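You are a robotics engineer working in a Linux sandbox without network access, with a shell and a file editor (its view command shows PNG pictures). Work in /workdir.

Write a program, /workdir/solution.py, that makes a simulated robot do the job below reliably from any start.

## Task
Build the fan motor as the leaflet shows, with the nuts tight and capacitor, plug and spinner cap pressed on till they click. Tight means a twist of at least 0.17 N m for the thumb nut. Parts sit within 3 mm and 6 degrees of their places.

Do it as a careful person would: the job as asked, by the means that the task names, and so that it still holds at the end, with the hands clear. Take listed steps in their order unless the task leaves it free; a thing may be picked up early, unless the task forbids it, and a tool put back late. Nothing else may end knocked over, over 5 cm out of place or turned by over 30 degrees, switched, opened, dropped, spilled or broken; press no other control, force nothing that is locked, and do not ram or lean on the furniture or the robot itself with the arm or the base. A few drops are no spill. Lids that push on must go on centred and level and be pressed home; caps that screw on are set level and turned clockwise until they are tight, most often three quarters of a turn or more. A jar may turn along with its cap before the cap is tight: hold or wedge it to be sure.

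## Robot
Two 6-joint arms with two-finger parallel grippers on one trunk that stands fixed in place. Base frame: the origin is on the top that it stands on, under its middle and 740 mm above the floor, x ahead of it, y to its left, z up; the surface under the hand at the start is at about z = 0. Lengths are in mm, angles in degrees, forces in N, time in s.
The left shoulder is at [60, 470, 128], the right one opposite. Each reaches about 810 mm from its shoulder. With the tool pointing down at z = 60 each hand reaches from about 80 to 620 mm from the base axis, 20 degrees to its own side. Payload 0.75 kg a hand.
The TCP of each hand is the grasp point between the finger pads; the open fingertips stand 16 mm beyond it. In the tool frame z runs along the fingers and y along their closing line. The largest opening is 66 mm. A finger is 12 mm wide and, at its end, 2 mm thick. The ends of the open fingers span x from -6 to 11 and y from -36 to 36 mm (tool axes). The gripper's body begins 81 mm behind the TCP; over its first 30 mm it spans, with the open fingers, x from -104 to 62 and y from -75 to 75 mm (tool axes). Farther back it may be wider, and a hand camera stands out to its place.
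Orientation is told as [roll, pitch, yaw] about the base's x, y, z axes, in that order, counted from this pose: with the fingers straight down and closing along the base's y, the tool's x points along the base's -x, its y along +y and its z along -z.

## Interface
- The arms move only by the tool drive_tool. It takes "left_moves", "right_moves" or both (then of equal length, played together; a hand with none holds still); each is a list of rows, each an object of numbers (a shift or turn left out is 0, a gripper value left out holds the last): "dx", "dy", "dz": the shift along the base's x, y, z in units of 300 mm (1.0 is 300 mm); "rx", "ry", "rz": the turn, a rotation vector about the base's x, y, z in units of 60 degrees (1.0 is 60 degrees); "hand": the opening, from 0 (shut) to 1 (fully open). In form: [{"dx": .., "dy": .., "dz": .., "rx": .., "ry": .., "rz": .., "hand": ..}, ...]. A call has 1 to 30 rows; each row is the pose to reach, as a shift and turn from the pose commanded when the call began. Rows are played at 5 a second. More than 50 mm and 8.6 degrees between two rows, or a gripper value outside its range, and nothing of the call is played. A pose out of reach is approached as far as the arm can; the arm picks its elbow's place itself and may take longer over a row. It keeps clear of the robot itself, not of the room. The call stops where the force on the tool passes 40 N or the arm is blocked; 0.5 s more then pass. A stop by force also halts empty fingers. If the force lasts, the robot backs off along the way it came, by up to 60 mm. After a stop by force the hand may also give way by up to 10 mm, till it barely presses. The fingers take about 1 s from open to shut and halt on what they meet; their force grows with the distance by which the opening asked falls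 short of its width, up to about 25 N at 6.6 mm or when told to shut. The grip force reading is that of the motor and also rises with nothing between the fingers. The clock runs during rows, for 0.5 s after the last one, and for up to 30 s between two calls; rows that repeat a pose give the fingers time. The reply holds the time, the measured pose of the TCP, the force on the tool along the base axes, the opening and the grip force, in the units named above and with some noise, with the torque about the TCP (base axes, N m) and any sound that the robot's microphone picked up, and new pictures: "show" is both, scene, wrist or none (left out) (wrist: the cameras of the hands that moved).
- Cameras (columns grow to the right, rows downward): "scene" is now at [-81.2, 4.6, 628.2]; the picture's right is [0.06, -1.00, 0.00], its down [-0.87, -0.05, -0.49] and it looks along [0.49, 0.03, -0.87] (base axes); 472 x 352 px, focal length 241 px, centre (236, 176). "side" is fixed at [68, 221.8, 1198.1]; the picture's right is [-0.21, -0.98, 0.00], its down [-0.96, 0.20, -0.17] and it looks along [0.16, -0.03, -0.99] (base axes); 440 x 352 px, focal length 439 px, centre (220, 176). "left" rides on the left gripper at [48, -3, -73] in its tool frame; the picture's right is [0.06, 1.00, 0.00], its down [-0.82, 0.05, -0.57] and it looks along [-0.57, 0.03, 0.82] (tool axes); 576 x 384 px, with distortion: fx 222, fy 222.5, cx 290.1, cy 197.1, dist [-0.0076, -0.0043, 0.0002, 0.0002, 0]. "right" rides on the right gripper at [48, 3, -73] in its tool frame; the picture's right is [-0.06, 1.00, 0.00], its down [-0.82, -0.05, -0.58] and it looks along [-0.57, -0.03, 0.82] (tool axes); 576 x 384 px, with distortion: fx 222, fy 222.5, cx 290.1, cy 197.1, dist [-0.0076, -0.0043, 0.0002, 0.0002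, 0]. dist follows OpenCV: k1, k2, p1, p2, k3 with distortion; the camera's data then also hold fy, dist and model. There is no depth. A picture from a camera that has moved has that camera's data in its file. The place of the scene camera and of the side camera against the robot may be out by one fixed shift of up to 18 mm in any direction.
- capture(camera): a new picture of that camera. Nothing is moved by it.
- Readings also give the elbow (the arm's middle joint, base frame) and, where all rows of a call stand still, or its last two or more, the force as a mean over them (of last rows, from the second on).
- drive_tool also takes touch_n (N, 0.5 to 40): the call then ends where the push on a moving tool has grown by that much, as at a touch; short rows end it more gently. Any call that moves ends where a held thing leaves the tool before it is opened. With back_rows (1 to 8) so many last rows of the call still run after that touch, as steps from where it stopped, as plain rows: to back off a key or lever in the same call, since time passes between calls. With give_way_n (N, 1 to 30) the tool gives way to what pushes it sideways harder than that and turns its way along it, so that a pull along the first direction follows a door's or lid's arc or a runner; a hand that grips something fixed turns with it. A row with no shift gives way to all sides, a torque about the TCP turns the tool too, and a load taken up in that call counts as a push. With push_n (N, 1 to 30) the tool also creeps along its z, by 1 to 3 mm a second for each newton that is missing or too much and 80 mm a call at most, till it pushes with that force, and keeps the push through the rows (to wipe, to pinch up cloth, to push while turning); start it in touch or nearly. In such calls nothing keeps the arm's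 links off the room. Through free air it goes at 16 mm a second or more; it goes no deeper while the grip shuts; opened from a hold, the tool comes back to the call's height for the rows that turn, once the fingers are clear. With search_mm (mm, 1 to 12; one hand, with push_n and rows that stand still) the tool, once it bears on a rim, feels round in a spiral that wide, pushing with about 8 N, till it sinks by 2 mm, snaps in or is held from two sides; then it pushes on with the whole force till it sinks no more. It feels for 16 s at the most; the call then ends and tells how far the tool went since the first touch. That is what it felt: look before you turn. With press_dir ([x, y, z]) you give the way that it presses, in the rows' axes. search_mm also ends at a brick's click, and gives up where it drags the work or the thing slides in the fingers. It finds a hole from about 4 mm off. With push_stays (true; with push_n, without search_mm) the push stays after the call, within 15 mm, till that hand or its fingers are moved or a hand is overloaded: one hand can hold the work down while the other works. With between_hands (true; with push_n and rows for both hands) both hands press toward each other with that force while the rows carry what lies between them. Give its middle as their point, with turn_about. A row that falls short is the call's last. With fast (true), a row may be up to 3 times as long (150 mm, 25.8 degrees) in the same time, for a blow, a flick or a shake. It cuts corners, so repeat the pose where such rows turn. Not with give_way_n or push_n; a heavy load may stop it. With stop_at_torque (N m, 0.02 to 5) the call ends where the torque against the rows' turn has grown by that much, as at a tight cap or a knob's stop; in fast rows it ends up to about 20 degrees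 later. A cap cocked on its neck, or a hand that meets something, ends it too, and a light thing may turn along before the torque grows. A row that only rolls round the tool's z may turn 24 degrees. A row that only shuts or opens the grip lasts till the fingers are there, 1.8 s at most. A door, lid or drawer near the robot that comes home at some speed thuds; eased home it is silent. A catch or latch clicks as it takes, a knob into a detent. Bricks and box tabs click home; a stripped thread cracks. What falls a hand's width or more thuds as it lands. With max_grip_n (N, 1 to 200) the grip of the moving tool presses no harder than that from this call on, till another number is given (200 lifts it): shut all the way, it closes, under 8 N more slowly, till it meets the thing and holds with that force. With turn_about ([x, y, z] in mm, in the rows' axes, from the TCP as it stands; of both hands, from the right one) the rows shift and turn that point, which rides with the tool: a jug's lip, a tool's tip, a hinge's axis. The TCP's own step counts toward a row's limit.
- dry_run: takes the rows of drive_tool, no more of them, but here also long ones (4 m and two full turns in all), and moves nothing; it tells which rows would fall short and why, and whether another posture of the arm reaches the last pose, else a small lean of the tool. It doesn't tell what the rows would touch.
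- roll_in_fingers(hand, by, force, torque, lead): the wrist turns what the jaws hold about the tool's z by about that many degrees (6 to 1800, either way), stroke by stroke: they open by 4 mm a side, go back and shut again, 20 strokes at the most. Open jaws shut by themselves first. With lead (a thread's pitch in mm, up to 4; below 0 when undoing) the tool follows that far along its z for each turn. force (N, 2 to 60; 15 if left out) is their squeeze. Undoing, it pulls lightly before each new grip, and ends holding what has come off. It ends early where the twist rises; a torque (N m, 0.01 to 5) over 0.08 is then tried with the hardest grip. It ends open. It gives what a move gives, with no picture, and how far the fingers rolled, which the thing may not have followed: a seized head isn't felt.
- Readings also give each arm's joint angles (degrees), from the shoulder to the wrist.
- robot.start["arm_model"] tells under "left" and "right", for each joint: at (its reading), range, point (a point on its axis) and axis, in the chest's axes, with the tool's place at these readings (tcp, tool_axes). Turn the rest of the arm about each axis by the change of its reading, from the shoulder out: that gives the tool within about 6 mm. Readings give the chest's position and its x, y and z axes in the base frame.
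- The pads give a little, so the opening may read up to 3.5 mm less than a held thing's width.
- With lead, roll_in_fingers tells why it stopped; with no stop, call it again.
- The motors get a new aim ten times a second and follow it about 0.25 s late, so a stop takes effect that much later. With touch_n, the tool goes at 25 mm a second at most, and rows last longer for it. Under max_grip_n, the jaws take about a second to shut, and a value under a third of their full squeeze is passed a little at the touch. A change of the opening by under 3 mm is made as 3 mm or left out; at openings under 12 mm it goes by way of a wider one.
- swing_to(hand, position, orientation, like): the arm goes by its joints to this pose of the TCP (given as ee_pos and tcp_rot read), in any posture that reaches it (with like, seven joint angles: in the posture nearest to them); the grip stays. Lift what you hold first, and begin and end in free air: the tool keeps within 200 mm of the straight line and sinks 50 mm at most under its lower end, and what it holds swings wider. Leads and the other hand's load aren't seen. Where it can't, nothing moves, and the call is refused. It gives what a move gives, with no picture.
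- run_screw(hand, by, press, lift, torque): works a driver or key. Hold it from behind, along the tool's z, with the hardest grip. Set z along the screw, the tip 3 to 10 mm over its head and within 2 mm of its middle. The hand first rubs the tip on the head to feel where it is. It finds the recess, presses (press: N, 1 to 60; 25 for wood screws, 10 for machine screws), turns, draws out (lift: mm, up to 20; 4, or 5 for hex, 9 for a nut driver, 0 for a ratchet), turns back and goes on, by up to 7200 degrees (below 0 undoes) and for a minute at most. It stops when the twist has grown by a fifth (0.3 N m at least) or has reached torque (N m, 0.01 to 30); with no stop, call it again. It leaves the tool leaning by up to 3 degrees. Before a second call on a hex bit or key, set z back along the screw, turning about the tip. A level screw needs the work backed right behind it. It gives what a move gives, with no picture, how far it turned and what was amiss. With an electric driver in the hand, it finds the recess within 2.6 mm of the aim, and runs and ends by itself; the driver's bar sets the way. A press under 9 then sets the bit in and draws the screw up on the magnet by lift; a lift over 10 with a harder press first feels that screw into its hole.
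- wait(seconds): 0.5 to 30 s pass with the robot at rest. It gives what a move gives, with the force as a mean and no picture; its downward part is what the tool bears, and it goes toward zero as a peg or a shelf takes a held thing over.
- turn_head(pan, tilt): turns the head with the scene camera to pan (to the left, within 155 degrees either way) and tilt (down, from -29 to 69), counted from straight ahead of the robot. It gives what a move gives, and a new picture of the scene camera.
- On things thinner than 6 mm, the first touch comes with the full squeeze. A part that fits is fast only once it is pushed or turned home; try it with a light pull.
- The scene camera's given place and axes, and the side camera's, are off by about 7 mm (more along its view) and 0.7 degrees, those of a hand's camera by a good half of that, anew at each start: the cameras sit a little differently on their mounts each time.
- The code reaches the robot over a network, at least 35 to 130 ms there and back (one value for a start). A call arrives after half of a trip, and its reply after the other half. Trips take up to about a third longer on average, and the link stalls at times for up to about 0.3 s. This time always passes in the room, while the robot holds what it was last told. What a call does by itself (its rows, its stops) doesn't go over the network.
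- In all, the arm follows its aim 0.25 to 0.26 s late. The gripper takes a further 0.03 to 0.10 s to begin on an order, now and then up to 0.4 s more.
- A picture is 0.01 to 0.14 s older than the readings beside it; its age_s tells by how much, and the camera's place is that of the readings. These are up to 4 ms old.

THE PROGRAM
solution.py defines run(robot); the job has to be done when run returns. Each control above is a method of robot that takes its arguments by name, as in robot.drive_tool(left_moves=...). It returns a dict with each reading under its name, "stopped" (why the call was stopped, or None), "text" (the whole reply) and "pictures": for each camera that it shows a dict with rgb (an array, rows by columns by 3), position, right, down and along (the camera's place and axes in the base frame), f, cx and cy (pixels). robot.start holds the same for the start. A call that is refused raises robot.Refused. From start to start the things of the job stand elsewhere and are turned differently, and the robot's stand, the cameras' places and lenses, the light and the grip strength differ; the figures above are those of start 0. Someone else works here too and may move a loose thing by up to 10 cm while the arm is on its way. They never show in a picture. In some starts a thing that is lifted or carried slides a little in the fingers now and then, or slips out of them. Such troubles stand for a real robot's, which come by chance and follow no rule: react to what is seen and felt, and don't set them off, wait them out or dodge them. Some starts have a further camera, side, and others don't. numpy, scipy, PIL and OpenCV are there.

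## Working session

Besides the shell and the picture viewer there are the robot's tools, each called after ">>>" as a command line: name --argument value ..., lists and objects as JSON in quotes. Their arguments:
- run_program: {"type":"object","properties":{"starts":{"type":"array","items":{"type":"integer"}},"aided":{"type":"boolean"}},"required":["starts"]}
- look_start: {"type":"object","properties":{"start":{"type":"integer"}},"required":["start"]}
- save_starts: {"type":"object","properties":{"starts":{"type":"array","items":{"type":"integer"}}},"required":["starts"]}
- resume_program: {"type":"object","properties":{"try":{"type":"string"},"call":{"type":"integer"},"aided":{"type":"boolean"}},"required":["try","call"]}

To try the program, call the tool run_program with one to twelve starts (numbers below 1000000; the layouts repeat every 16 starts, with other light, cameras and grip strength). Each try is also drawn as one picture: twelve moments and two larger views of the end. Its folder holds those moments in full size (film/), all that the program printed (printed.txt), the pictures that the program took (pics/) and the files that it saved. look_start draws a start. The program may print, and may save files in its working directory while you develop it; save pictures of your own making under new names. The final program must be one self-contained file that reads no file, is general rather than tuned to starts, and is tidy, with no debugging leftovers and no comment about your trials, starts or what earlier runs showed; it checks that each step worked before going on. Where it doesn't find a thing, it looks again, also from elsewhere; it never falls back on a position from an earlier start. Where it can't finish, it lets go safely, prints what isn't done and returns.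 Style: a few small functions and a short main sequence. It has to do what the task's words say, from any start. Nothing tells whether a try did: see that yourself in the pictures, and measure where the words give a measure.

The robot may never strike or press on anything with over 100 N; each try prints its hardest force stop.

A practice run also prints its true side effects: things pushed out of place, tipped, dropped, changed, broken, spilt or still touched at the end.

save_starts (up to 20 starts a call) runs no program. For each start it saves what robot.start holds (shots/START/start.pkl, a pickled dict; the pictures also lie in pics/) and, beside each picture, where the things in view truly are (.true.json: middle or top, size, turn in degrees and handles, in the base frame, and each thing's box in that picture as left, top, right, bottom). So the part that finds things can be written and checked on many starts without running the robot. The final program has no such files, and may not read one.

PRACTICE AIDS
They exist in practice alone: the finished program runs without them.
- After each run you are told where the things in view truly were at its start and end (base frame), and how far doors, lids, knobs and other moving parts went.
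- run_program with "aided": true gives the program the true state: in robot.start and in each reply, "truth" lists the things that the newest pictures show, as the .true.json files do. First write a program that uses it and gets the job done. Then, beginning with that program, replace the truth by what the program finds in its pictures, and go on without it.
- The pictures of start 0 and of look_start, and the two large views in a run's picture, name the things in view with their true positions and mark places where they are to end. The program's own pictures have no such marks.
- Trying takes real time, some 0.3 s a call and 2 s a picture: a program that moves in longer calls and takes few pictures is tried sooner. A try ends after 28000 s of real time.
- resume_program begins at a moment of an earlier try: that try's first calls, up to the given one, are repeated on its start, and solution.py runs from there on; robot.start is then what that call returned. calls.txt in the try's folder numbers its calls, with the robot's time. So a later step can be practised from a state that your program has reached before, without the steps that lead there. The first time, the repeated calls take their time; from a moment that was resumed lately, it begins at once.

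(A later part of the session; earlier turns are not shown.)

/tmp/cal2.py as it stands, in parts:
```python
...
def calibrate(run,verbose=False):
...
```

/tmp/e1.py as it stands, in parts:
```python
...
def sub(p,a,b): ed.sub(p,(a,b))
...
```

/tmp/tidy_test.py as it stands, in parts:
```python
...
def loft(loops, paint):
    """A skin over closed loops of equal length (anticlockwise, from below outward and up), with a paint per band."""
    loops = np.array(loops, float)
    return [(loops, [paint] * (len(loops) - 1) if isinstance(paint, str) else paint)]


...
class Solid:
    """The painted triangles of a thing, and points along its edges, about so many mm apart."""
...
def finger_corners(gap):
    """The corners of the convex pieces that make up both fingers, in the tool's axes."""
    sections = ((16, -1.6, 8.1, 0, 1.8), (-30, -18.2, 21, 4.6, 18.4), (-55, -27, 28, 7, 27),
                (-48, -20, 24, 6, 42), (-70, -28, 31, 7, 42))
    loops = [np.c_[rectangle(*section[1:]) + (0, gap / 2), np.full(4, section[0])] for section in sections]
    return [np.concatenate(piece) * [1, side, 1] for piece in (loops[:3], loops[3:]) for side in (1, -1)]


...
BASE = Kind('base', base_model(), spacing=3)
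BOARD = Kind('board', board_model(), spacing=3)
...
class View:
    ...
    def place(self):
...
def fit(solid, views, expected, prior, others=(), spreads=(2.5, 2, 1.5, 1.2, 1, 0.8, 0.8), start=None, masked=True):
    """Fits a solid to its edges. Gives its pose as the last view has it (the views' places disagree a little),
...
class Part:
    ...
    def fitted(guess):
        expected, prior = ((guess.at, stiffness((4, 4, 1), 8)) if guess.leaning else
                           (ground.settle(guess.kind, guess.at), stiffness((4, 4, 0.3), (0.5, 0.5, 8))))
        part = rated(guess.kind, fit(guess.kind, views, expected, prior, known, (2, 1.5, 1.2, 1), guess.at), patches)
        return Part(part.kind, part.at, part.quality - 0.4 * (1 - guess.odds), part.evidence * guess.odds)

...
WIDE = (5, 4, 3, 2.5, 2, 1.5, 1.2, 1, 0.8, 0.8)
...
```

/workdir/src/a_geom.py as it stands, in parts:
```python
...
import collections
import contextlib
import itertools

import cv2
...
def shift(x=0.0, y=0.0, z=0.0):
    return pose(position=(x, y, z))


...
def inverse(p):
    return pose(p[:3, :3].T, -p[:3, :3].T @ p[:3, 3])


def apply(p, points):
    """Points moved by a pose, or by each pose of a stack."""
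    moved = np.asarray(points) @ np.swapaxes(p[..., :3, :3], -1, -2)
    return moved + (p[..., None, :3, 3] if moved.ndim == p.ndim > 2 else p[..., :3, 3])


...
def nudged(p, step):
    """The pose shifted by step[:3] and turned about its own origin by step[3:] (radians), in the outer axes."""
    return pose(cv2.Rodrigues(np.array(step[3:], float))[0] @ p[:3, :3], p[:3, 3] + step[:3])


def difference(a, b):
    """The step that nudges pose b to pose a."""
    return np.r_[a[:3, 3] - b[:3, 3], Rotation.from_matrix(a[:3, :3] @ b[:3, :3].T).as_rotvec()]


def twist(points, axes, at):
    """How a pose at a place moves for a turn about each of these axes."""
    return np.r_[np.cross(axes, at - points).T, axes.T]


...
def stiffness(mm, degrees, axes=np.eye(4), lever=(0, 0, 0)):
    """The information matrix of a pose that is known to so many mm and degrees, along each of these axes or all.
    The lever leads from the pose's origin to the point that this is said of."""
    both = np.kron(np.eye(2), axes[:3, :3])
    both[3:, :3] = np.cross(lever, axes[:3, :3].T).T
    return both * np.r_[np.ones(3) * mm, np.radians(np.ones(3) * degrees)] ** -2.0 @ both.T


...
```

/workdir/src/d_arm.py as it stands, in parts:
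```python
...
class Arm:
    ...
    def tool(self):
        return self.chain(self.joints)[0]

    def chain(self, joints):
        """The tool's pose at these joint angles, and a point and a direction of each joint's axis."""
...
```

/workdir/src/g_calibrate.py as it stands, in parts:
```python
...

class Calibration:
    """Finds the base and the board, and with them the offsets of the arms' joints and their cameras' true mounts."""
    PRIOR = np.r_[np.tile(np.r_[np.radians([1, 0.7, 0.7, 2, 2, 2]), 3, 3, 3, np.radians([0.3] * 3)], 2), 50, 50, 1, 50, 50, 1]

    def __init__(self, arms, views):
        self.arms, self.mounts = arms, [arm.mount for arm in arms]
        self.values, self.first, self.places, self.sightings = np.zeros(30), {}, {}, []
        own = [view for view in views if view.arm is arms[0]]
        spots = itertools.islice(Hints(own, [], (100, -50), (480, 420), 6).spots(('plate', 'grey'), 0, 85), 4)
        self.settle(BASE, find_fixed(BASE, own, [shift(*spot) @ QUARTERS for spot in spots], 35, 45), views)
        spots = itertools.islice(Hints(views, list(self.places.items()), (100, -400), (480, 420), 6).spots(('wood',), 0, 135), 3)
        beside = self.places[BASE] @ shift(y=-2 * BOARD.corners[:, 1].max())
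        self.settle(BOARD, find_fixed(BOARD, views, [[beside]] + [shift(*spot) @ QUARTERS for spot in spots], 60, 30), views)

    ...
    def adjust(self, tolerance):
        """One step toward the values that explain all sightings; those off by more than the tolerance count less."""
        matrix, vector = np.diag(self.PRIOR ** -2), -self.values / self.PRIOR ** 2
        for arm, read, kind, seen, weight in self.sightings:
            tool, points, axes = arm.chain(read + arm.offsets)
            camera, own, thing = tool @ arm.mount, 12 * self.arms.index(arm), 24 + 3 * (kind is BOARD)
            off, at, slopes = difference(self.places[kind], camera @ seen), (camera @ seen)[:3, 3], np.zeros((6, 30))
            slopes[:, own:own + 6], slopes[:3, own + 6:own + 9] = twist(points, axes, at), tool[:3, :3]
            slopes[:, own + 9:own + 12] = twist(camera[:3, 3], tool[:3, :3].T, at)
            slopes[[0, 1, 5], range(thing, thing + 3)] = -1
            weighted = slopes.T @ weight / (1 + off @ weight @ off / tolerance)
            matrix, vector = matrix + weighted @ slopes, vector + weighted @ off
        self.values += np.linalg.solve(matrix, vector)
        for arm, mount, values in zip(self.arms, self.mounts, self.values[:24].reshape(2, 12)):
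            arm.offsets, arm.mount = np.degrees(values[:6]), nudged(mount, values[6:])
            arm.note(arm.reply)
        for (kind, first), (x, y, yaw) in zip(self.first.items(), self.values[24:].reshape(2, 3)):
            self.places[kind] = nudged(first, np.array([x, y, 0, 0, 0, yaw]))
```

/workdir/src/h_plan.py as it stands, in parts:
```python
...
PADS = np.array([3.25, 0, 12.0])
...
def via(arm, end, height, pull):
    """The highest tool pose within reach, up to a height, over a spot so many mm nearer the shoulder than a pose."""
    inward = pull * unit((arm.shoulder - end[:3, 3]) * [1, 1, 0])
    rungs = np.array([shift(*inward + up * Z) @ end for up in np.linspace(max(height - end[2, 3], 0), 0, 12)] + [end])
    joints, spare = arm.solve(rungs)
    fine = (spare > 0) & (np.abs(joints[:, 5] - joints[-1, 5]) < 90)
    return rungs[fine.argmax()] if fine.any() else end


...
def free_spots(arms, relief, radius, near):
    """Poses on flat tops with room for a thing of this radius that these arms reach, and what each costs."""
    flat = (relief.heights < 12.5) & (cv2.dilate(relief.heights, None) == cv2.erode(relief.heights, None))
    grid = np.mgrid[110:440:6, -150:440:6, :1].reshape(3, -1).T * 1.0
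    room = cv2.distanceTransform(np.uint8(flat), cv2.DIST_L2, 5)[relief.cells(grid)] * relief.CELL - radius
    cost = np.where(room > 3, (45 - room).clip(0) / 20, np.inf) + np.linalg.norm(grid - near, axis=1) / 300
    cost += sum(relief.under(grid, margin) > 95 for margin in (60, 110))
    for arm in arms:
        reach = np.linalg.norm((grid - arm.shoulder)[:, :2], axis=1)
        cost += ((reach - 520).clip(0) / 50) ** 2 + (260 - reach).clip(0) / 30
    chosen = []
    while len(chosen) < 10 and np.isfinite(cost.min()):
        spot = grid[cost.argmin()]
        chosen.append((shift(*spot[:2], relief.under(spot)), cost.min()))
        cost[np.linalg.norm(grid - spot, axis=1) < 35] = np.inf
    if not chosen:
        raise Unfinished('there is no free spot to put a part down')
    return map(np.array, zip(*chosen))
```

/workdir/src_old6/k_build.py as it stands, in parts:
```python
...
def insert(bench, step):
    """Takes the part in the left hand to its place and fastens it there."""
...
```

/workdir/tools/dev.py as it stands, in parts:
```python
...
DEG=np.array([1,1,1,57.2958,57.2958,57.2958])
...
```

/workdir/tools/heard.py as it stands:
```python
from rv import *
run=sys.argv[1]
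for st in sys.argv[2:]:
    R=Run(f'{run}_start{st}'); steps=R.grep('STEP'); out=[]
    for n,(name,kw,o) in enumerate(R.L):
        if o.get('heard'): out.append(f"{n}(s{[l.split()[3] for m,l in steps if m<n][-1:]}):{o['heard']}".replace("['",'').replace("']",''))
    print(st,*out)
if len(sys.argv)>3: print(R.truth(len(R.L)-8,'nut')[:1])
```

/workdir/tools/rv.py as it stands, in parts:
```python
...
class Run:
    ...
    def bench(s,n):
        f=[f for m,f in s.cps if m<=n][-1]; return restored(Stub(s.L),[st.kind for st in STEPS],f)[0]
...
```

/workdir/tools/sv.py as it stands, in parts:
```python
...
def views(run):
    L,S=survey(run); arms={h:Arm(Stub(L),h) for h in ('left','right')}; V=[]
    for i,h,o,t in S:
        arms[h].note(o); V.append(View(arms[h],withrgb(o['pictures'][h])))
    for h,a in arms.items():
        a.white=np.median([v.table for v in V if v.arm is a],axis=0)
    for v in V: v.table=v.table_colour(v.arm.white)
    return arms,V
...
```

```bash
cd /workdir && python3 - <<'EOF'
import sys; sys.path.insert(0,'tools'); import ed
ed.sub('src/a_geom.py',("import contextlib\n","import contextlib\nimport copy\n"))
ed.sub('src/g_calibrate.py',
("class Calibration:\n",'''def camera_mount(views):
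    """Where a camera truly sits on its hand, as told by the open fingertips, which stay put from view to view."""
    view = copy.copy(views[0])
    view.image = np.uint8(np.median([other.image for other in views], axis=0))
    tip, root = finger_corners(view.gap + 0.3)[0].reshape(-1, 4, 3)[:2]
    loops = np.array([0.78 * tip + 0.22 * root, tip, 0 * tip + tip.mean(axis=0)])
    tips = Solid(loft(loops, 'black') + loft(loops[:, ::-1] * [1, -1, 1], 'black'), 1)
    shifts = np.mgrid[-7:8:3.5, -7:8:3.5, -10:11:5].reshape(3, -1).T @ view.at[:3, :3].T
    fits = [fit(tips, [view], view.tool, stiffness(8, 0.01), spreads=WIDE, start=shift(*by) @ view.tool, masked=False) for by in shifts]
    return inverse(max(fits, key=lambda fitted: fitted.share).at) @ view.at


class Calibration:
'''),
("2, 2, 2]), 3, 3, 3, np","2, 2, 2]), 0.5, 0.5, 0.5, np"),
("""        self.arms, self.mounts = arms, [arm.mount for arm in arms]
""","""        for arm in arms:
            arm.mount = camera_mount([view for view in views if view.arm is arm])
        for view in views:
            view.place()
        self.arms, self.mounts = arms, [arm.mount for arm in arms]
"""),
("twist(camera[:3, 3], tool[:3, :3].T, at)","twist(apply(tool, PADS), tool[:3, :3].T, at)"),
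("nudged(mount, values[6:])","nudged(shift(*PADS), values[6:]) @ shift(*-PADS) @ mount"),
)
ed.sub('src/h_plan.py',("fine = (spare > 0) &","fine = (spare > 1.5) &"))
EOF
cat tools/dev.py | head -20
cat > /tmp/cal3.py <<'EOF'
import sys; sys.path.insert(0,'/tmp'); from cal2 import *
TRUE={'100':(317.7,180),'102':(318,130),'103':(317.7,130),'105':(317.7,130),'106':(317.7,130),'107':(367.7,180),'109':(317.7,130),'112':(317.7,130),'114':(267.7,80),'126':(367.7,80),'127':(317.7,230),'108':(317.7,130),'88':(0,0),'86':(0,0),'111':(317.7,230),'47':(317.7,230)}
for run in sys.argv[1:]:
    R=Run(run); b=R.bench(R.cps[0][0])
    arms,m0,c=calibrate(run)
    chi=[]
    for arm, read, kind, seen, weight in c.sightings:
        off=difference(c.places[kind], arm.chain(read+arm.offsets)[0]@arm.mount@seen)
        if kind is BASE: chi.append(off@weight@off)
    t=TRUE.get(run.split('start')[1],(0,0))
    print(run,'base err old',(b.fixed[BASE][:2,3]-t).round(1),'new',(c.places[BASE][:2,3]-t).round(1),'n',len(chi),'chi med %.1f'%np.median(chi),'board',(c.places[BOARD][:2,3]-b.fixed[BOARD][:2,3]).round(1))
    for k,(a,o) in enumerate(zip(arms,b.arms)): print('   ',a.side,'off',a.offsets.round(1),'was',o.offsets.round(1),'vals',(c.values[12*k+6:12*k+12]*DEG).round(1),'tip change',(apply(o.mount@inverse(a.mount),PADS)-PADS).round(1))
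EOF
(python3 /tmp/cal3.py 024_start{108,100,102,103,105,106,107} 020_start88 > /tmp/o1 2>&1 &  python3 /tmp/cal3.py 024_start{109,112,114,126,127} 020_start86 022_start111 018_start47 > /tmp/o2 2>&1; wait); cat /tmp/o1 /tmp/o2
```

```text
import os; os.environ['OPENBLAS_NUM_THREADS']='1'
import sys,pickle,json,glob,time
sys.path.insert(0,'/workdir/tools')
OFFLINE=True
for f in sorted(glob.glob('/workdir/src/*.py')): exec(compile(open(f).read(),f,'exec'))
exec(compile(open('/workdir/tools/devlog.py').read(),'devlog.py','exec'))
from mont import mont
np.set_printoptions(precision=2,suppress=True,linewidth=200)
cv2.setNumThreads(1)
DEG=np.array([1,1,1,57.2958,57.2958,57.2958])
def draw(view,items,scale=2,crop=None,gain=1.3,colours=((0,255,0),(255,0,255),(0,255,255),(255,255,0)),others=(),centre=None,masked=True,labels=None):
    im=cv2.resize(cv2.convertScaleAbs(view.image[...,::-1],alpha=gain),None,fx=scale,fy=scale,interpolation=cv2.INTER_CUBIC); U=[]
    for k,(s,a) in enumerate(items):
        idx=view.outline(s,a,[o for j,o in enumerate(items) if j!=k]+list(others),masked)[0]; uv=(view.project(apply(a,s.points[idx]))+0.5)*scale-0.5; U.append(uv)
        for u,v in uv: cv2.circle(im,(int(u*16),int(v*16)),int(4*scale**.7),colours[k%len(colours)],-1,cv2.LINE_AA,4)
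    if crop:
        U=U[0]; c=(view.project(centre)*scale if centre is not None else (U.min(0)+U.max(0))/2 if len(U) else np.array([288,192])*scale); w=int(crop*scale)
        im=cv2.getRectSubPix(im,(w,w),(float(round(c[0]))+.5*(w%2==0),float(round(c[1]))+.5*(w%2==0)))
    im=np.ascontiguousarray(im[::-1,::-1])
    for (s,a),l in zip(items,labels or []):
024_start108 base err old [ 3.9 -5.7] new [ 0.2 -4.8] n 13 chi med 5.3 board [-2.4  1.7]
    left off [-1.6 -0.4  0.2  5.5 -0.4  2.1] was [-1.7  0.2  0.7  5.5 -1.3  1.6] vals [-0.2  0.3 -0.   0.1 -0.3 -0.1] tip change [-0.1  0.3 -6.3]
    right off [ 0.9  0.1  0.2 -3.3  0.8  0.3] was [ 0.7  0.2 -0.1 -3.5  1.   0.6] vals [-0.2  0.2 -0.1  0.2 -0.7  0. ] tip change [0.3 0.1 0.3]
024_start100 base err old [-5.2  0.9] new [-5.7  0.4] n 12 chi med 3.3 board [-0.2 -0.3]
    left off [-0.5 -0.   0.2  0.5  2.1  1.9] was [-0.6  0.  -0.   0.5  2.3  1.9] vals [ 0.1 -0.  -0.1  0.2  0.  -0. ] tip change [-0.2 -0.3  0.7]
    right off [ 0.7 -0.3  0.1 -0.6 -0.2  2.6] was [ 0.6 -0.2  0.  -0.5 -0.2  2.5] vals [-0.1  0.2 -0.1 -0.4 -0.1  0.1] tip change [0.2 0.2 0.4]
024_start102 base err old [ 1.6 -0.2] new [ 1.5 -0.1] n 13 chi med 3.0 board [0.1 0.1]
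    left off [-0.7 -0.1 -0.1  1.5  0.1  2.5] was [-0.7 -0.1 -0.1  1.5  0.1  2.5] vals [-0.1  0.4 -0.1 -0.3  0.  -0.1] tip change [-0.3 -0.   0.3]
    right off [-0.6 -0.3  0.5  1.7 -0.7 -0.7] was [-0.6 -0.3  0.5  1.7 -0.7 -0.6] vals [ 0.1  0.3 -0.3 -0.3 -0.4 -0. ] tip change [ 0.1 -0.  -0.4]
024_start103 base err old [-2.7  0.5] new [-2.8  0.3] n 13 chi med 2.9 board [-0.9  0.5]
    left off [-0.6  0.2 -0.2  1.   1.8 -1.2] was [-0.7  0.1 -0.2  1.   1.8 -1.2] vals [ 0.   0.2 -0.   0.1 -0.2  0. ] tip change [-0.   0.3 -0.1]
    right off [-0.1 -0.5  0.7  1.  -0.5  0.3] was [ 0.  -0.4  0.6  0.9 -0.5  0.4] vals [ 0.1  0.4 -0.3 -0.2 -0.1 -0. ] tip change [ 0.3 -0.  -1.1]
024_start105 base err old [ 1.1 -3.1] new [ 0.3 -3.4] n 13 chi med 7.9 board [-0.6 -0. ]
    left off [-0.2 -0.2 -0.3  2.  -0.4  0.9] was [-0.3 -0.2 -0.4  1.9 -0.3  0.9] vals [-0.1  0.1  0.2  0.5 -0.  -0. ] tip change [0.1 0.1 0.9]
    right off [-0.6 -0.2  1.   1.2 -0.  -0.5] was [-0.7  0.1  0.9  1.3 -0.  -0.7] vals [ 0.5  1.  -0.2  0.1  0.2 -0. ] tip change [-0.2  0.4 -1.9]
024_start106 base err old [ 3.1 -4.5] new [ 3.1 -4.3] n 13 chi med 3.2 board [-0.1  0.1]
    left off [ 1.2  0.1 -0.3 -1.  -2.1  1.2] was [ 1.2  0.1 -0.3 -1.  -2.   1.1] vals [-0.1  0.3 -0.   0.   0.1 -0. ] tip change [-0.1  0.1  0.2]
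    right off [-0.4  0.3 -0.2 -1.5  2.3  2.2] was [-0.4  0.4 -0.1 -1.5  2.2  2.2] vals [-0.1  0.3 -0.2  0.1  0.1  0. ] tip change [-0.1  0.3 -0.8]
024_start107 base err old [3.9 2.2] new [4.9 3.1] n 10 chi med 2.0 board [1.5 1.3]
    left off [ 0.   0.2 -0.3 -1.5 -0.4 -0.5] was [ 0.2  0.1 -0.1 -1.5 -0.6 -0.5] vals [ 0.   0.1  0.1  0.2 -0.   0. ] tip change [ 0.3  0.  -0.7]
    right off [ 0.6  0.6 -0.4 -1.  -2.3 -0.3] was [ 0.7  0.4 -0.  -1.  -2.5 -0.1] vals [ 0.1 -0.1 -0.1  0.1 -0.  -0. ] tip change [-0.5 -0.  -0.7]
020_start88 base err old [370.  180.8] new [369.4 181.5] n 12 chi med 2.6 board [-1.5  0.9]
    left off [-0.7 -0.2 -0.1  1.2  0.4  0.5] was [-0.7 -0.   0.5  1.2 -0.3  0.5] vals [ 0.   0.3  0.   0.  -0.  -0. ] tip change [ 0.   0.1 -4.3]
    right off [-0.  -0.5  0.3  1.  -1.5 -2.5] was [-0.1 -0.4  0.4  1.  -1.6 -2.5] vals [-0.1  0.3 -0.2 -0.3  0.2 -0.1] tip change [-0.2 -0.1 -1.4]
024_start109 base err old [ 3. -1.] new [ 2.6 -0.1] n 13 chi med 1.7 board [0.  0.5]
    left off [-0.   0.2 -0.4 -0.2 -0.   4. ] was [ 0.   0.3 -0.8 -0.2  0.3  3.9] vals [ 0.   0.  -0.1 -0.  -0.1 -0.1] tip change [ 0.1 -0.1  1.3]
    right off [ 0.7  0.4 -0.4 -2.2 -0.3  1.3] was [ 0.6  0.3 -0.4 -2.1 -0.3  1.4] vals [-0.4  0.5  0.2 -0.2  0.   0. ] tip change [-0.2  0.1  0.1]
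024_start112 base err old [ 1.8 -1.4] new [ 1.8 -1.3] n 13 chi med 2.0 board [0.2 0.4]
    left off [-0.3 -0.3  0.   1.3 -0.4  0.8] was [-0.3 -0.3  0.1  1.4 -0.5  0.8] vals [ 0.1  0.3 -0.1  0.3 -0.  -0. ] tip change [0.2 0.1 0.3]
    right off [-0.3 -0.2  0.3  0.5 -0.1 -2.2] was [-0.3 -0.3  0.5  0.5 -0.2 -2.2] vals [-0.2  0.1 -0.2 -0.3 -0.4 -0.1] tip change [-0.2  0.  -0.2]
024_start114 base err old [-0.6 -1.5] new [-0.4 -1.4] n 13 chi med 4.0 board [ 0.2 -0.3]
    left off [-1.5 -0.3 -0.3  3.1  1.7  1.3] was [-1.5 -0.2 -0.5  3.1  1.8  1.3] vals [-0.1  0.1  0.1  0.   0.2 -0. ] tip change [ 0.1 -0.3  0.5]
    right off [ 0.7 -0.1  0.  -1.4 -0.6 -0.6] was [ 0.7 -0.1  0.1 -1.4 -0.6 -0.6] vals [ 0.1  0.3 -0.  -0.8 -0.1 -0. ] tip change [-0.   0.3 -0.2]
024_start126 base err old [ 2.1 -2.9] new [ 3.6 -2.1] n 13 chi med 4.9 board [ 0.9 -0.6]
    left off [-1.2 -0.1 -0.2  3.3 -0.6 -0.4] was [-1.  -0.1  0.   3.4 -0.8 -0.5] vals [ 0.2  0.  -0.3  0.  -0.3  0. ] tip change [ 0.1  0.3 -1. ]
    right off [-0.6 -0.5  0.5  0.7 -0.1 -3.4] was [-0.7 -0.5  0.5  0.8 -0.  -3.4] vals [-0.2  0.5  0.   0.2  0.2 -0.1] tip change [ 0.5  0.4 -0.1]
024_start127 base err old [-6.   2.3] new [-5.6  2.9] n 9 chi med 3.6 board [ 0.1 -0.3]
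    left off [ 0.2 -0.2  0.4 -1.7  1.5  2. ] was [ 0.3 -0.2  0.2 -1.8  1.6  2. ] vals [ 0.  -0.   0.  -0.2  0.  -0. ] tip change [-0.3  0.1  0.6]
    right off [ 2.1  0.4 -0.9 -4.7 -0.  -2.1] was [ 2.1  0.2 -0.7 -4.7 -0.1 -2.1] vals [-0.2 -0.3  0.3 -0.1 -0.1 -0. ] tip change [-0.5 -0.5  0.5]
020_start86 base err old [318.  130.4] new [318.9 129.7] n 13 chi med 3.6 board [-0. -1.]
    left off [-0.6 -0.  -0.   1.4  0.1  2.9] was [-0.5 -0.3 -0.2  1.4  0.5  3. ] vals [-0.1  0.2 -0.1  0.1 -0.1 -0.1] tip change [-0.1  0.   3. ]
    right off [-0.6 -0.5  0.8  1.8 -0.8 -0.8] was [-0.5 -0.2  0.6  1.8 -0.8 -0.8] vals [ 0.3  0.5 -0.5  0.1 -0.2 -0. ] tip change [-0.2  0.2 -0.8]
022_start111 base err old [-5.9  2.2] new [-5.4  2.6] n 10 chi med 2.2 board [1.5 0.6]
    left off [ 0.2 -0.3  0.4 -1.7  1.5  1.9] was [ 0.4 -0.3  0.5 -1.7  1.4  1.9] vals [ 0.1  0.3 -0.1  0.3  0.  -0. ] tip change [ 0.   0.2 -0.4]
    right off [ 1.9  0.1 -0.4 -4.6 -0.3 -2.2] was [ 2.1 -0.6  0.  -4.7 -0.3 -1.9] vals [-0.4 -0.5  0.2 -0.4 -0.2 -0. ] tip change [-0.9 -0.6  3.2]
018_start47 base err old [-4.6  3.4] new [-5.1  2.3] n 10 chi med 2.6 board [-0.8 -1.2]
    left off [ 0.3 -0.3  0.5 -1.8  1.4  1.8] was [ 0.1 -0.3  0.3 -1.8  1.5  1.8] vals [-0.1  0.3  0.  -0.3  0.1 -0. ] tip change [ 0.2 -0.   0.5]
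    right off [ 2.   0.3 -0.9 -4.7  0.  -2. ] was [ 2.1  0.2 -0.9 -4.7  0.  -1.8] vals [-0.4 -0.2  0.2 -0.1  0.  -0. ] tip change [ 0.3 -0.6  2.7]
```

```bash
cd /workdir && python3 tools/heard.py 024 100 102 103 105 106 107 109 112 114 126 127 | cut -c1-400; grep -H "SEEN spinner" runs/024*/dev.txt | cut -c6-150; ls runs/024_start100/film; cat src/k_build.py
```

```text
100 753(s14):snap 794(s15):snap 849(s18):snap
102 851(s14):snap 891(s15):snap 959(s18):snap
103 822(s14):snap 878(s15):snap 971(s18):snap
105 859(s14):snap 904(s15):snap 1010(s18):snap
106 878(s14):snap 949(s15):snap 1022(s18):snap
107 743(s14):snap 796(s15):snap 877(s18):snap
109 885(s14):snap 939(s15):snap 995(s18):snap
112 777(s14):snap 818(s15):snap 911(s18):snap
114 820(s14):snap 876(s15):snap 961(s18):snap
126 1103(s14):snap 1146(s15):snap 1234(s18):snap
127 828(s14):snap 861(s15):snap 923(s18):snap
[]
024_start100/dev.txt:[851 2068s]  SEEN spinner cap released at -0.2 [0.95] [-0.37 -0.15  0.81  0.15 -0.23 -0.22] sits 
024_start102/dev.txt:[963 2242s]  SEEN spinner cap released at 0.1 [1.02] [ 1.02  0.16  0.43 -0.03  0.51  1.45] sits 
024_start103/dev.txt:[973 2315s]  SEEN spinner cap released at -0.7 [1.16] [ 0.37  0.45  0.33 -0.23  0.41  0.27] sits 
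024_start105/dev.txt:[1012 2319s]  SEEN spinner cap released at -0.5 [1.09] [-0.15 -0.03 -0.13  0.11  0.08  0.11] sits 
024_start106/dev.txt:[1024 2478s]  SEEN spinner cap released at 0.2 [1.11] [ 0.37 -0.01  0.19  0.25  0.34 -0.81] sits 
024_start107/dev.txt:[879 2141s]  SEEN spinner cap released at -0.2 [1.07] [-0.3  -0.35  0.55  0.07 -0.17  0.48] sits 
024_start109/dev.txt:[997 2406s]  SEEN spinner cap released at -0.3 [1.08] [-0.13 -0.48  0.73  0.27 -0.12 -0.49] sits 
024_start112/dev.txt:[913 2145s]  SEEN spinner cap released at -0.1 [1.05] [-0.29 -0.32  0.62  0.27 -0.19  0.15] sits 
024_start114/dev.txt:[963 2288s]  SEEN spinner cap released at -0.2 [1.17] [-0.75 -0.19  0.72  0.   -0.42  0.02] sits 
024_start126/dev.txt:[1237 2656s]  SEEN spinner cap released at -0.1 [0.94] [ 0.25 -0.42  0.86  0.41  0.22  0.41] sits 
024_start127/dev.txt:[925 2300s]  SEEN spinner cap released at 0.3 [1.09] [-0.09  0.07  0.44 -0.04  0.24 -0.61] sits 
00_0s.png
01_61s.png
02_101s.png
03_195s.png
04_313s.png
05_499s.png
06_690s.png
07_1013s.png
08_1190s.png
09_1469s.png
10_1719s.png
11_2073s.png


# ---------------------------------------------------------------- bringing a part to its place

# A step gives the part, its place on the base, the built-in part that guides it, how far above its place it meets
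# rims, below what height it counts as in, and how far the hand may lean.
Step = collections.namedtuple('Step', 'kind place guide rims slack lean', defaults=(3, 15))
STEPS = [
    Step(BEARING, shift(z=24.1), None, [4], 5.5, 0),
    Step(YOKE, shift(z=40.1), None, [67.9]),
    *[Step(kind, turn(Z, angle) @ shift(32.6, 0, 28.6), YOKE, [37.5, 26.1], lean=8)
      for kind, angle in ((RED_POLE, 90), (RED_POLE, 270), (YELLOW_POLE, 0), (YELLOW_POLE, 180))],
    Step(ROTOR, shift(z=24.1), BEARING, [42, 28.8, 9], 4.5),
    Step(SPACER, shift(z=70.1), ROTOR, [96, 46.6]),
    Step(BEARING, shift(z=84.1), ROTOR, [82, 32.6]),
    Step(SHIELD, shift(z=66.1), None, [41.9], 2),
    *[Step(NUT, quarter @ shift(STUD, STUD, 97.2), None, [10.8], 7.5, 8) for quarter in QUARTERS],
    Step(PLUG, shift(0, 85, 24.1), None, [9], 3.5, 8),
    Step(CAPACITOR, shift(0, -85, 24.1), None, [8.5], 3.5, 8),
    Step(COLLAR, shift(z=116.7), None, [49.4]),
    Step(IMPELLER, shift(z=126.7), None, [39.4]),
    Step(CAP, shift(z=154.2), None, [11.9], 7, 8),
]
CLICKING = PLUG, CAPACITOR, CAP
# Where to try a part, along the tool's x and y from where its place is seen. The camera is least sure along x.
PECKS = ((0, 0), (-1.1, 0), (1.1, 0), (-0.5, 0.8), (-0.5, -0.8), (-2, 0), (0, 0), (2, 0), (0.5, 1.2), (0.5, -1.2))


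def drift(bench, view):
    """The small move that takes the motor from where it is kept to where this view shows it."""
    base = bench.fixed[BASE]
    others = [(kind, at) for kind, at in view.hand + bench.near(base[:3, 3]) if kind is not BASE]
    fitted = fit(BASE, [view], base, stiffness(0.7, 0.18, lever=view.at[:3, 3] - base[:3, 3]), others)
    log('   base share %.2f len %.0f' % (fitted.share, fitted.length), difference(fitted.at, base) * DEG)
    dump(view, [(BASE, fitted.at)], 'base', others)
    return fitted.at @ inverse(base)


def beside(bench, part, view, moved):
    """What may hide a built-in part in a view that shows the motor moved by so much."""
    return view.hand + [(kind, moved @ at) for kind, at in bench.near(part.middle, but=[part])]


def place_of(bench, step):
    """Where a step's part belongs, going by how its guide sits."""
    guide = next((part for part in bench.built if part.kind is step.guide), None)
    if not guide:
        return bench.fixed[BASE] @ step.place
    nominal = bench.fixed[BASE] @ next(other.place for other in STEPS if other.kind is step.guide)
    leaning = onto(Z, guide.at[:3, 2]) if step.guide is ROTOR else np.eye(4)
    foot = np.r_[guide.at[:2, 3], nominal[2, 3]]
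    return shift(*foot) @ leaning @ shift(*-nominal[:3, 3]) @ bench.fixed[BASE] @ step.place


def over(arm, place, height):
    """The tool's pose that has the part in the hand so far above a place."""
    return place @ shift(z=height) @ inverse(arm.load.at)


def height_over(arm, place):
    return (inverse(place) @ arm.tool @ arm.load.at)[2, 3]


def sight(bench, step, view):
    """Measures the hold, the motor and the guide in one view, and gives the step's place as that view has it."""
    check_hold(bench, bench.left, view)
    moved = drift(bench, view)
    for guide in [part for part in bench.built if part.kind is step.guide is not BEARING]:
        seen = fit(guide.kind, [view], moved @ guide.at, stiffness(0.3, 0.4), beside(bench, guide, view, moved))
        log('   guide', guide.kind.name, 'share %.2f len %.0f' % (seen.share, seen.length), difference(seen.at, moved @ guide.at) * DEG, 'lean %.1f' % angle_between(seen.at[:3, 2], moved[:3, 2]), off_truth(apply(seen.at, guide.kind.middle)))
        dump(view, [(guide.kind, seen.at)], 'guide', beside(bench, guide, view, moved))
        guide.at = inverse(moved) @ seen.at
    return moved @ place_of(bench, step)


def aim(bench, step):
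    """Brings the part in the left hand over its place, turned as suits the arm best, and gives that place."""
    arm, place, height = bench.left, place_of(bench, step), max(step.rims[0], 78 * (step.kind is SHIELD)) + 12
    tools = place @ step.kind.alike @ inverse(arm.load.at)
    spare = arm.solve(shift(z=height + 3) @ tools)[1]
    awkward = costs(arm, tools, arm.gap + 8, bench.relief()).clip(0, 50) + (10 - spare).clip(0) / 5 + 20 * tools[:, 2, 2]
    arm.load.at = arm.load.at @ inverse(step.kind.alike[awkward.argmin()])
    for _ in range(3):
        goal = over(arm, place, height)
        place = sight(bench, step, bench.look(arm, goal))
        if np.linalg.norm((over(arm, place, height) - goal)[:3, 3]) < 2:
            break
    return place


def dip(arm, place, rim):
    """Lowers the part in the hand a little past a rim by the shoulder alone, whose moves scatter least and press
    lightly. Tells whether the part got past."""
    ready = arm.chain(arm.dipped(arm.solve(over(arm, place, rim))[0], -3))[0]
    if not arm.feel(ready):
        arm.trim(ready, arm.load.at[:3, 3], 0.45)
        log('  over rim', rim, off_place(arm, place))
        arm.drive([arm.dipped(arm.joints, height_over(arm, place) - rim + 7)], 10, True)
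    log('  dipped', rim, off_place(arm, place))
    return height_over(arm, place) < rim - 2


def wedge(arm, place, rim, depth, relief):
    """Gets a box past the rim of a socket that is barely wider. Tilted, it dips in with one corner and slides into
    the socket's corner, where it stays while it comes upright. Tells whether that corner stopped it."""
    def tilted(rise, aside, height, share=1):
        corner, (x, y) = shift(*half * np.sign(rise)), share * rise / (2 * half)
        return over(arm, place @ shift(*aside * np.sign(rise), height) @ nudged(corner, [0, 0, 0, -y, x, 0]) @ inverse(corner), 0)

    half, rises = arm.load.kind.corners[:, :2].max(axis=0), np.concatenate([rectangle(-2.6, 2.6, -y, y) for y in (1.3, 1.9, 2.6)])
    rise = rises[np.argmin(costs(arm, np.array([tilted(rise, 0, rim) for rise in rises]), arm.gap, relief) - 2 * np.abs(rises[:, 1]))]
    ready = arm.chain(arm.dipped(arm.solve(tilted(rise, -2, rim))[0], -3))[0]
    if arm.feel(ready):
        return False
    arm.trim(ready, arm.load.at[:3, 3], 0.7)
    log('  over rim', rise, (inverse(place)[:3, :3] @ (apply(arm.tool, arm.load.at[:3, 3]) - apply(ready, arm.load.at[:3, 3]))))
    slid = np.array([tilted(rise, 3.4, rim - depth, share) for share in np.linspace(1, 0, 6)])
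    arm.drive([arm.dipped(arm.joints, depth + 2.5), *arm.solve(slid)[0]], 10, True)
    log('  wedged', rim, off_place(arm, place))
    return np.max((inverse(place) @ arm.tool @ arm.load.at)[:2, 3] * np.sign(rise)) < 2.3


def press(arm, goal, forces):
    """Pushes toward a tool pose, harder each time, till something has clicked."""
    for force in forces:
        arm.touch(goal, force, 8)
        log('  pressed', force, 'short by %.1f' % (arm.tool - goal)[2, 3], 'push', arm.push, arm.reply.get('heard'))
        if arm.clicked:
            return


def sink(arm, place, slack):
    """Lowers the part in the hand along its guide, till it is in or stops twice in one place."""
    last = np.inf
    while slack < height_over(arm, place) < last - 1.5:
        aside, last = (inverse(place) @ arm.tool @ arm.load.at)[:2, 3], height_over(arm, place)
        arm.touch(over(arm, place @ shift(*aside * 0.6), -6), 8, 15)
        log('  sunk', off_place(arm, place))


def lower(bench, step):
    """Lowers the part in the left hand to its place, as far as it goes once it is past the rims. Where it bears on
    a rim, it is lifted and tried again a little aside."""
    arm, place, rims, boxy = bench.left, aim(bench, step), step.rims, step.kind in BOXES
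    for number, peck in enumerate(PECKS):
        aside, depth = shift(*arm.tool[:2, :2] @ peck) @ place, 5.5 + min(number, 3)
        if all(wedge(arm, aside, rim, depth, bench.relief()) if boxy else dip(arm, aside, rim) for rim in rims):
            sink(arm, aside, step.slack)
            press(arm, over(arm, aside, -12), (14, 19) * (step.kind in CLICKING))
        height = height_over(arm, place)
        rims = [rim for rim in step.rims if rim < height + 5]
        log(' PECK', step.kind.name, peck, 'height %.1f' % height, 'IN' if height < step.slack or not rims or (boxy and arm.clicked) else 'blocked %.1f' % (height - rims[0]))
        if height < step.slack or not rims or (boxy and arm.clicked):
            return
        arm.move(shift(z=max(rims[0] - height, 0) + 7) @ arm.tool, speed=30, show='wrist')
        place = sight(bench, step, seen_by(arm))
    arm.move(shift(z=step.rims[0] + 15 - height_over(arm, place)) @ arm.tool, speed=40)
    raise Mishap(f'the {step.kind.name} would not go in')
```

```bash
cd /workdir && python3 - <<'EOF'
import cv2,numpy as np,glob
ims=[]
for s in (100,102,103,105,106,107,109,112,114,126,127):
    f=sorted(glob.glob(f'runs/024_start{s}/d_*built.jpg'),key=lambda f:int(f.split('/')[-1].split('_')[1]))[-1]
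    im=cv2.resize(cv2.imread(f),(330,330)); cv2.putText(im,str(s),(5,320),0,0.8,(255,255,255),2); ims.append(im)
ims.append(0*ims[0])
cv2.imwrite('view/m.png',np.vstack([np.hstack(ims[i:i+4]) for i in (0,4,8)]))
EOF
```

```text
(no output)
```

View /workdir/view/m.png

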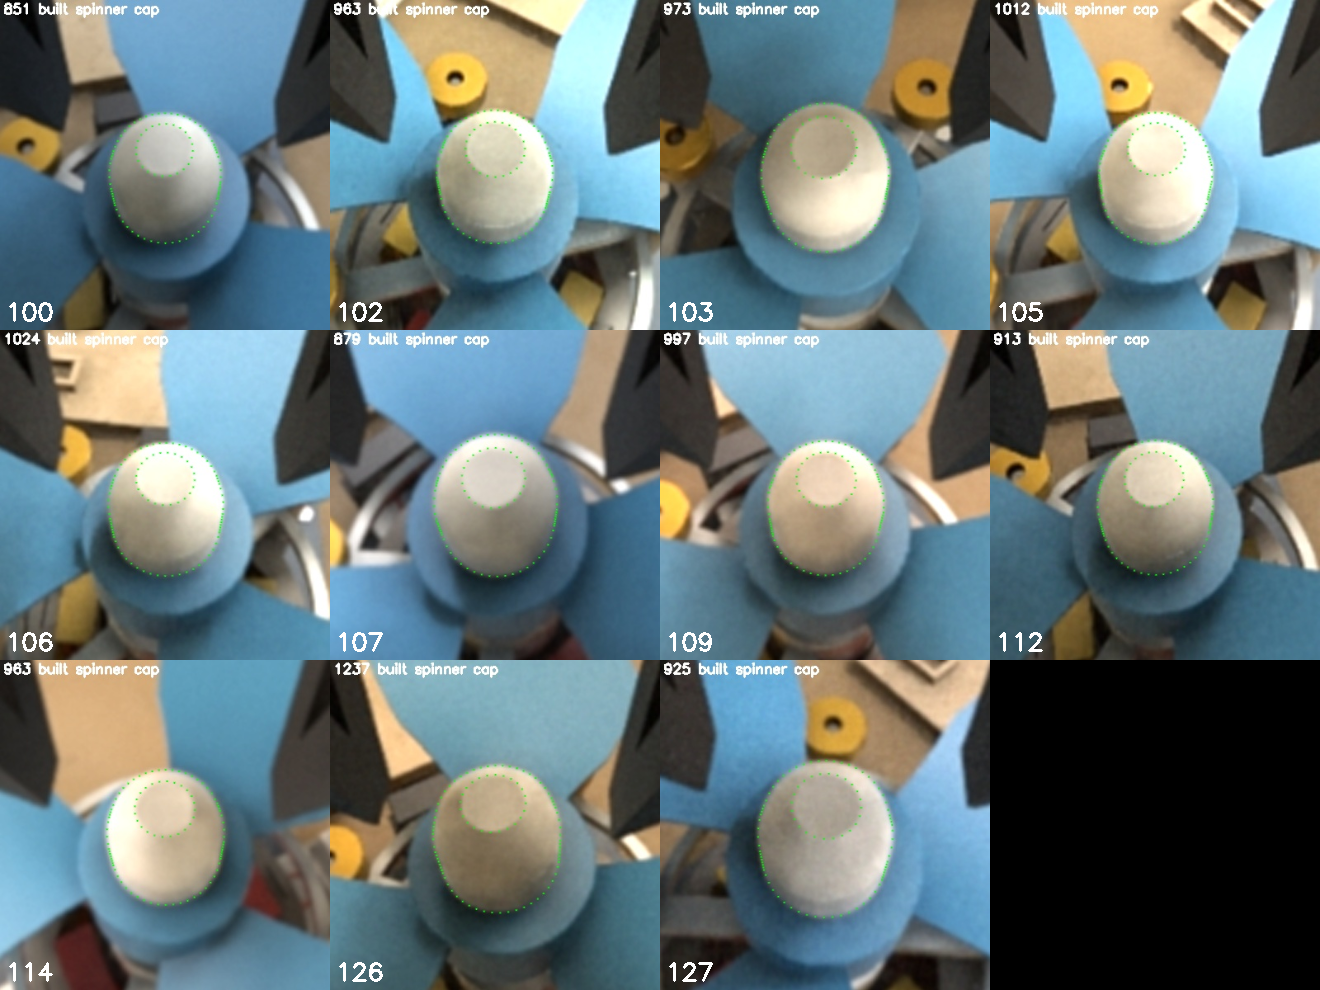

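```bash
cd /workdir && python3 tools/tidy.py solution.py; wc solution.py; grep -nE "log\(|dump|DBG|checkpoint|open\(|pickle|truth|spoil|_time" solution.py; awk '{ if (length($0)>140) print FILENAME": "FNR": "length($0) }' solution.py | head; cat tools/dry.py | head -90; cat exp/dry7.py
```

```text
undefined set()
unused set()
2156 lines; longest 146 ; over 120: 69
  2156  14938 117270 solution.py
697:        colours = np.log(self.sample(self.project(np.r_[below, [self.at[:3, 3]]])[None])[0] + np.float32(10)) @ TO_COLOUR
702:        return np.log(rgb + np.float32(10)) @ TO_COLOUR - self.table
820:        paints = np.log((density + 2) / (expected + 2)).clip(-2, 2) / 2
1557:        for part in sorted(found, key=lambda part: -part.quality - np.log(abs(part.evidence))):
solution.py: 1242: 144
solution.py: 1696: 146
solution.py: 1727: 146
from fake import *
import dev
st=int(sys.argv[2]) if len(sys.argv)>2 else 0
K=dev._kinds(); B,P=pickle.load(open('/workdir/view/cal1.pkl','rb'))[st][1]
things=[(BASE,B),(BOARD,P)]+[(K[n],at) for n,at,q,ok in pickle.load(open(f'/workdir/view/gt{st}.pkl','rb'))]
things.append((Solid(box(0,4,-210,210,0,300,'white'),50),B@shift(175)@turn(Y,15)))
os.makedirs(f'/tmp/dry{st}',exist_ok=True); src=open(sys.argv[1]).read(); os.chdir(f'/tmp/dry{st}'); dev._LOG=open('dev.txt','w'); exec(compile(src,sys.argv[1],'exec'),vars(dev)); r=Fake(st,things)
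if os.environ.get('PROF'):
    import cProfile,pstats; pr=cProfile.Profile(); pr.runcall(dev.run,r); pstats.Stats(pr).sort_stats('cumtime').print_stats(40)
else: dev.run(r)
print('calls',r.n,'pics',r.pics,'t',r.t)
def run(robot):
    r = Logged(robot); bench = Bench(r, [s.kind for s in STEPS]); t = _time.process_time(); bad = []
    B = robot.things[0][1]; bench.fixed = {BASE: B, BOARD: robot.things[1][1]}; bench.clutter = np.zeros_like(Relief([]).heights)
    for arm in bench.arms: arm.white = None
    rest = robot.things[2:-1]; first = int(_os.environ.get('FIRST', 7))
    for step in STEPS[:first]:
        th = next(x for x in rest if x[0] is step.kind); rest = [x for x in rest if x is not th]; th[1] = B @ step.place; bench.built.append(Part(step.kind, th[1]))
    bench.loose = [Part(k, at, 0.8, 100) for k, at in rest]
    for n, step in list(enumerate(STEPS))[first:int(_os.environ.get('LAST', 19))]:
        log('STEP', n, step.kind.name, 'cpu %.0f' % (_time.process_time() - t))
        try:
            if n in (0, 17): persist(bench, prepare, n, tries=3)
            persist(bench, build, step, tries=2)
        except Unfinished as e:
            log('UNFINISHED', e); bad.append(n)
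        except Exception:
            log('CRASH', _tb.format_exc()); bad.append(-n)
    persist(bench, clear_away)
    log('END', bad); print('step', n, 'bad', bad, 'cpu %.0f' % (_time.process_time() - t))
```

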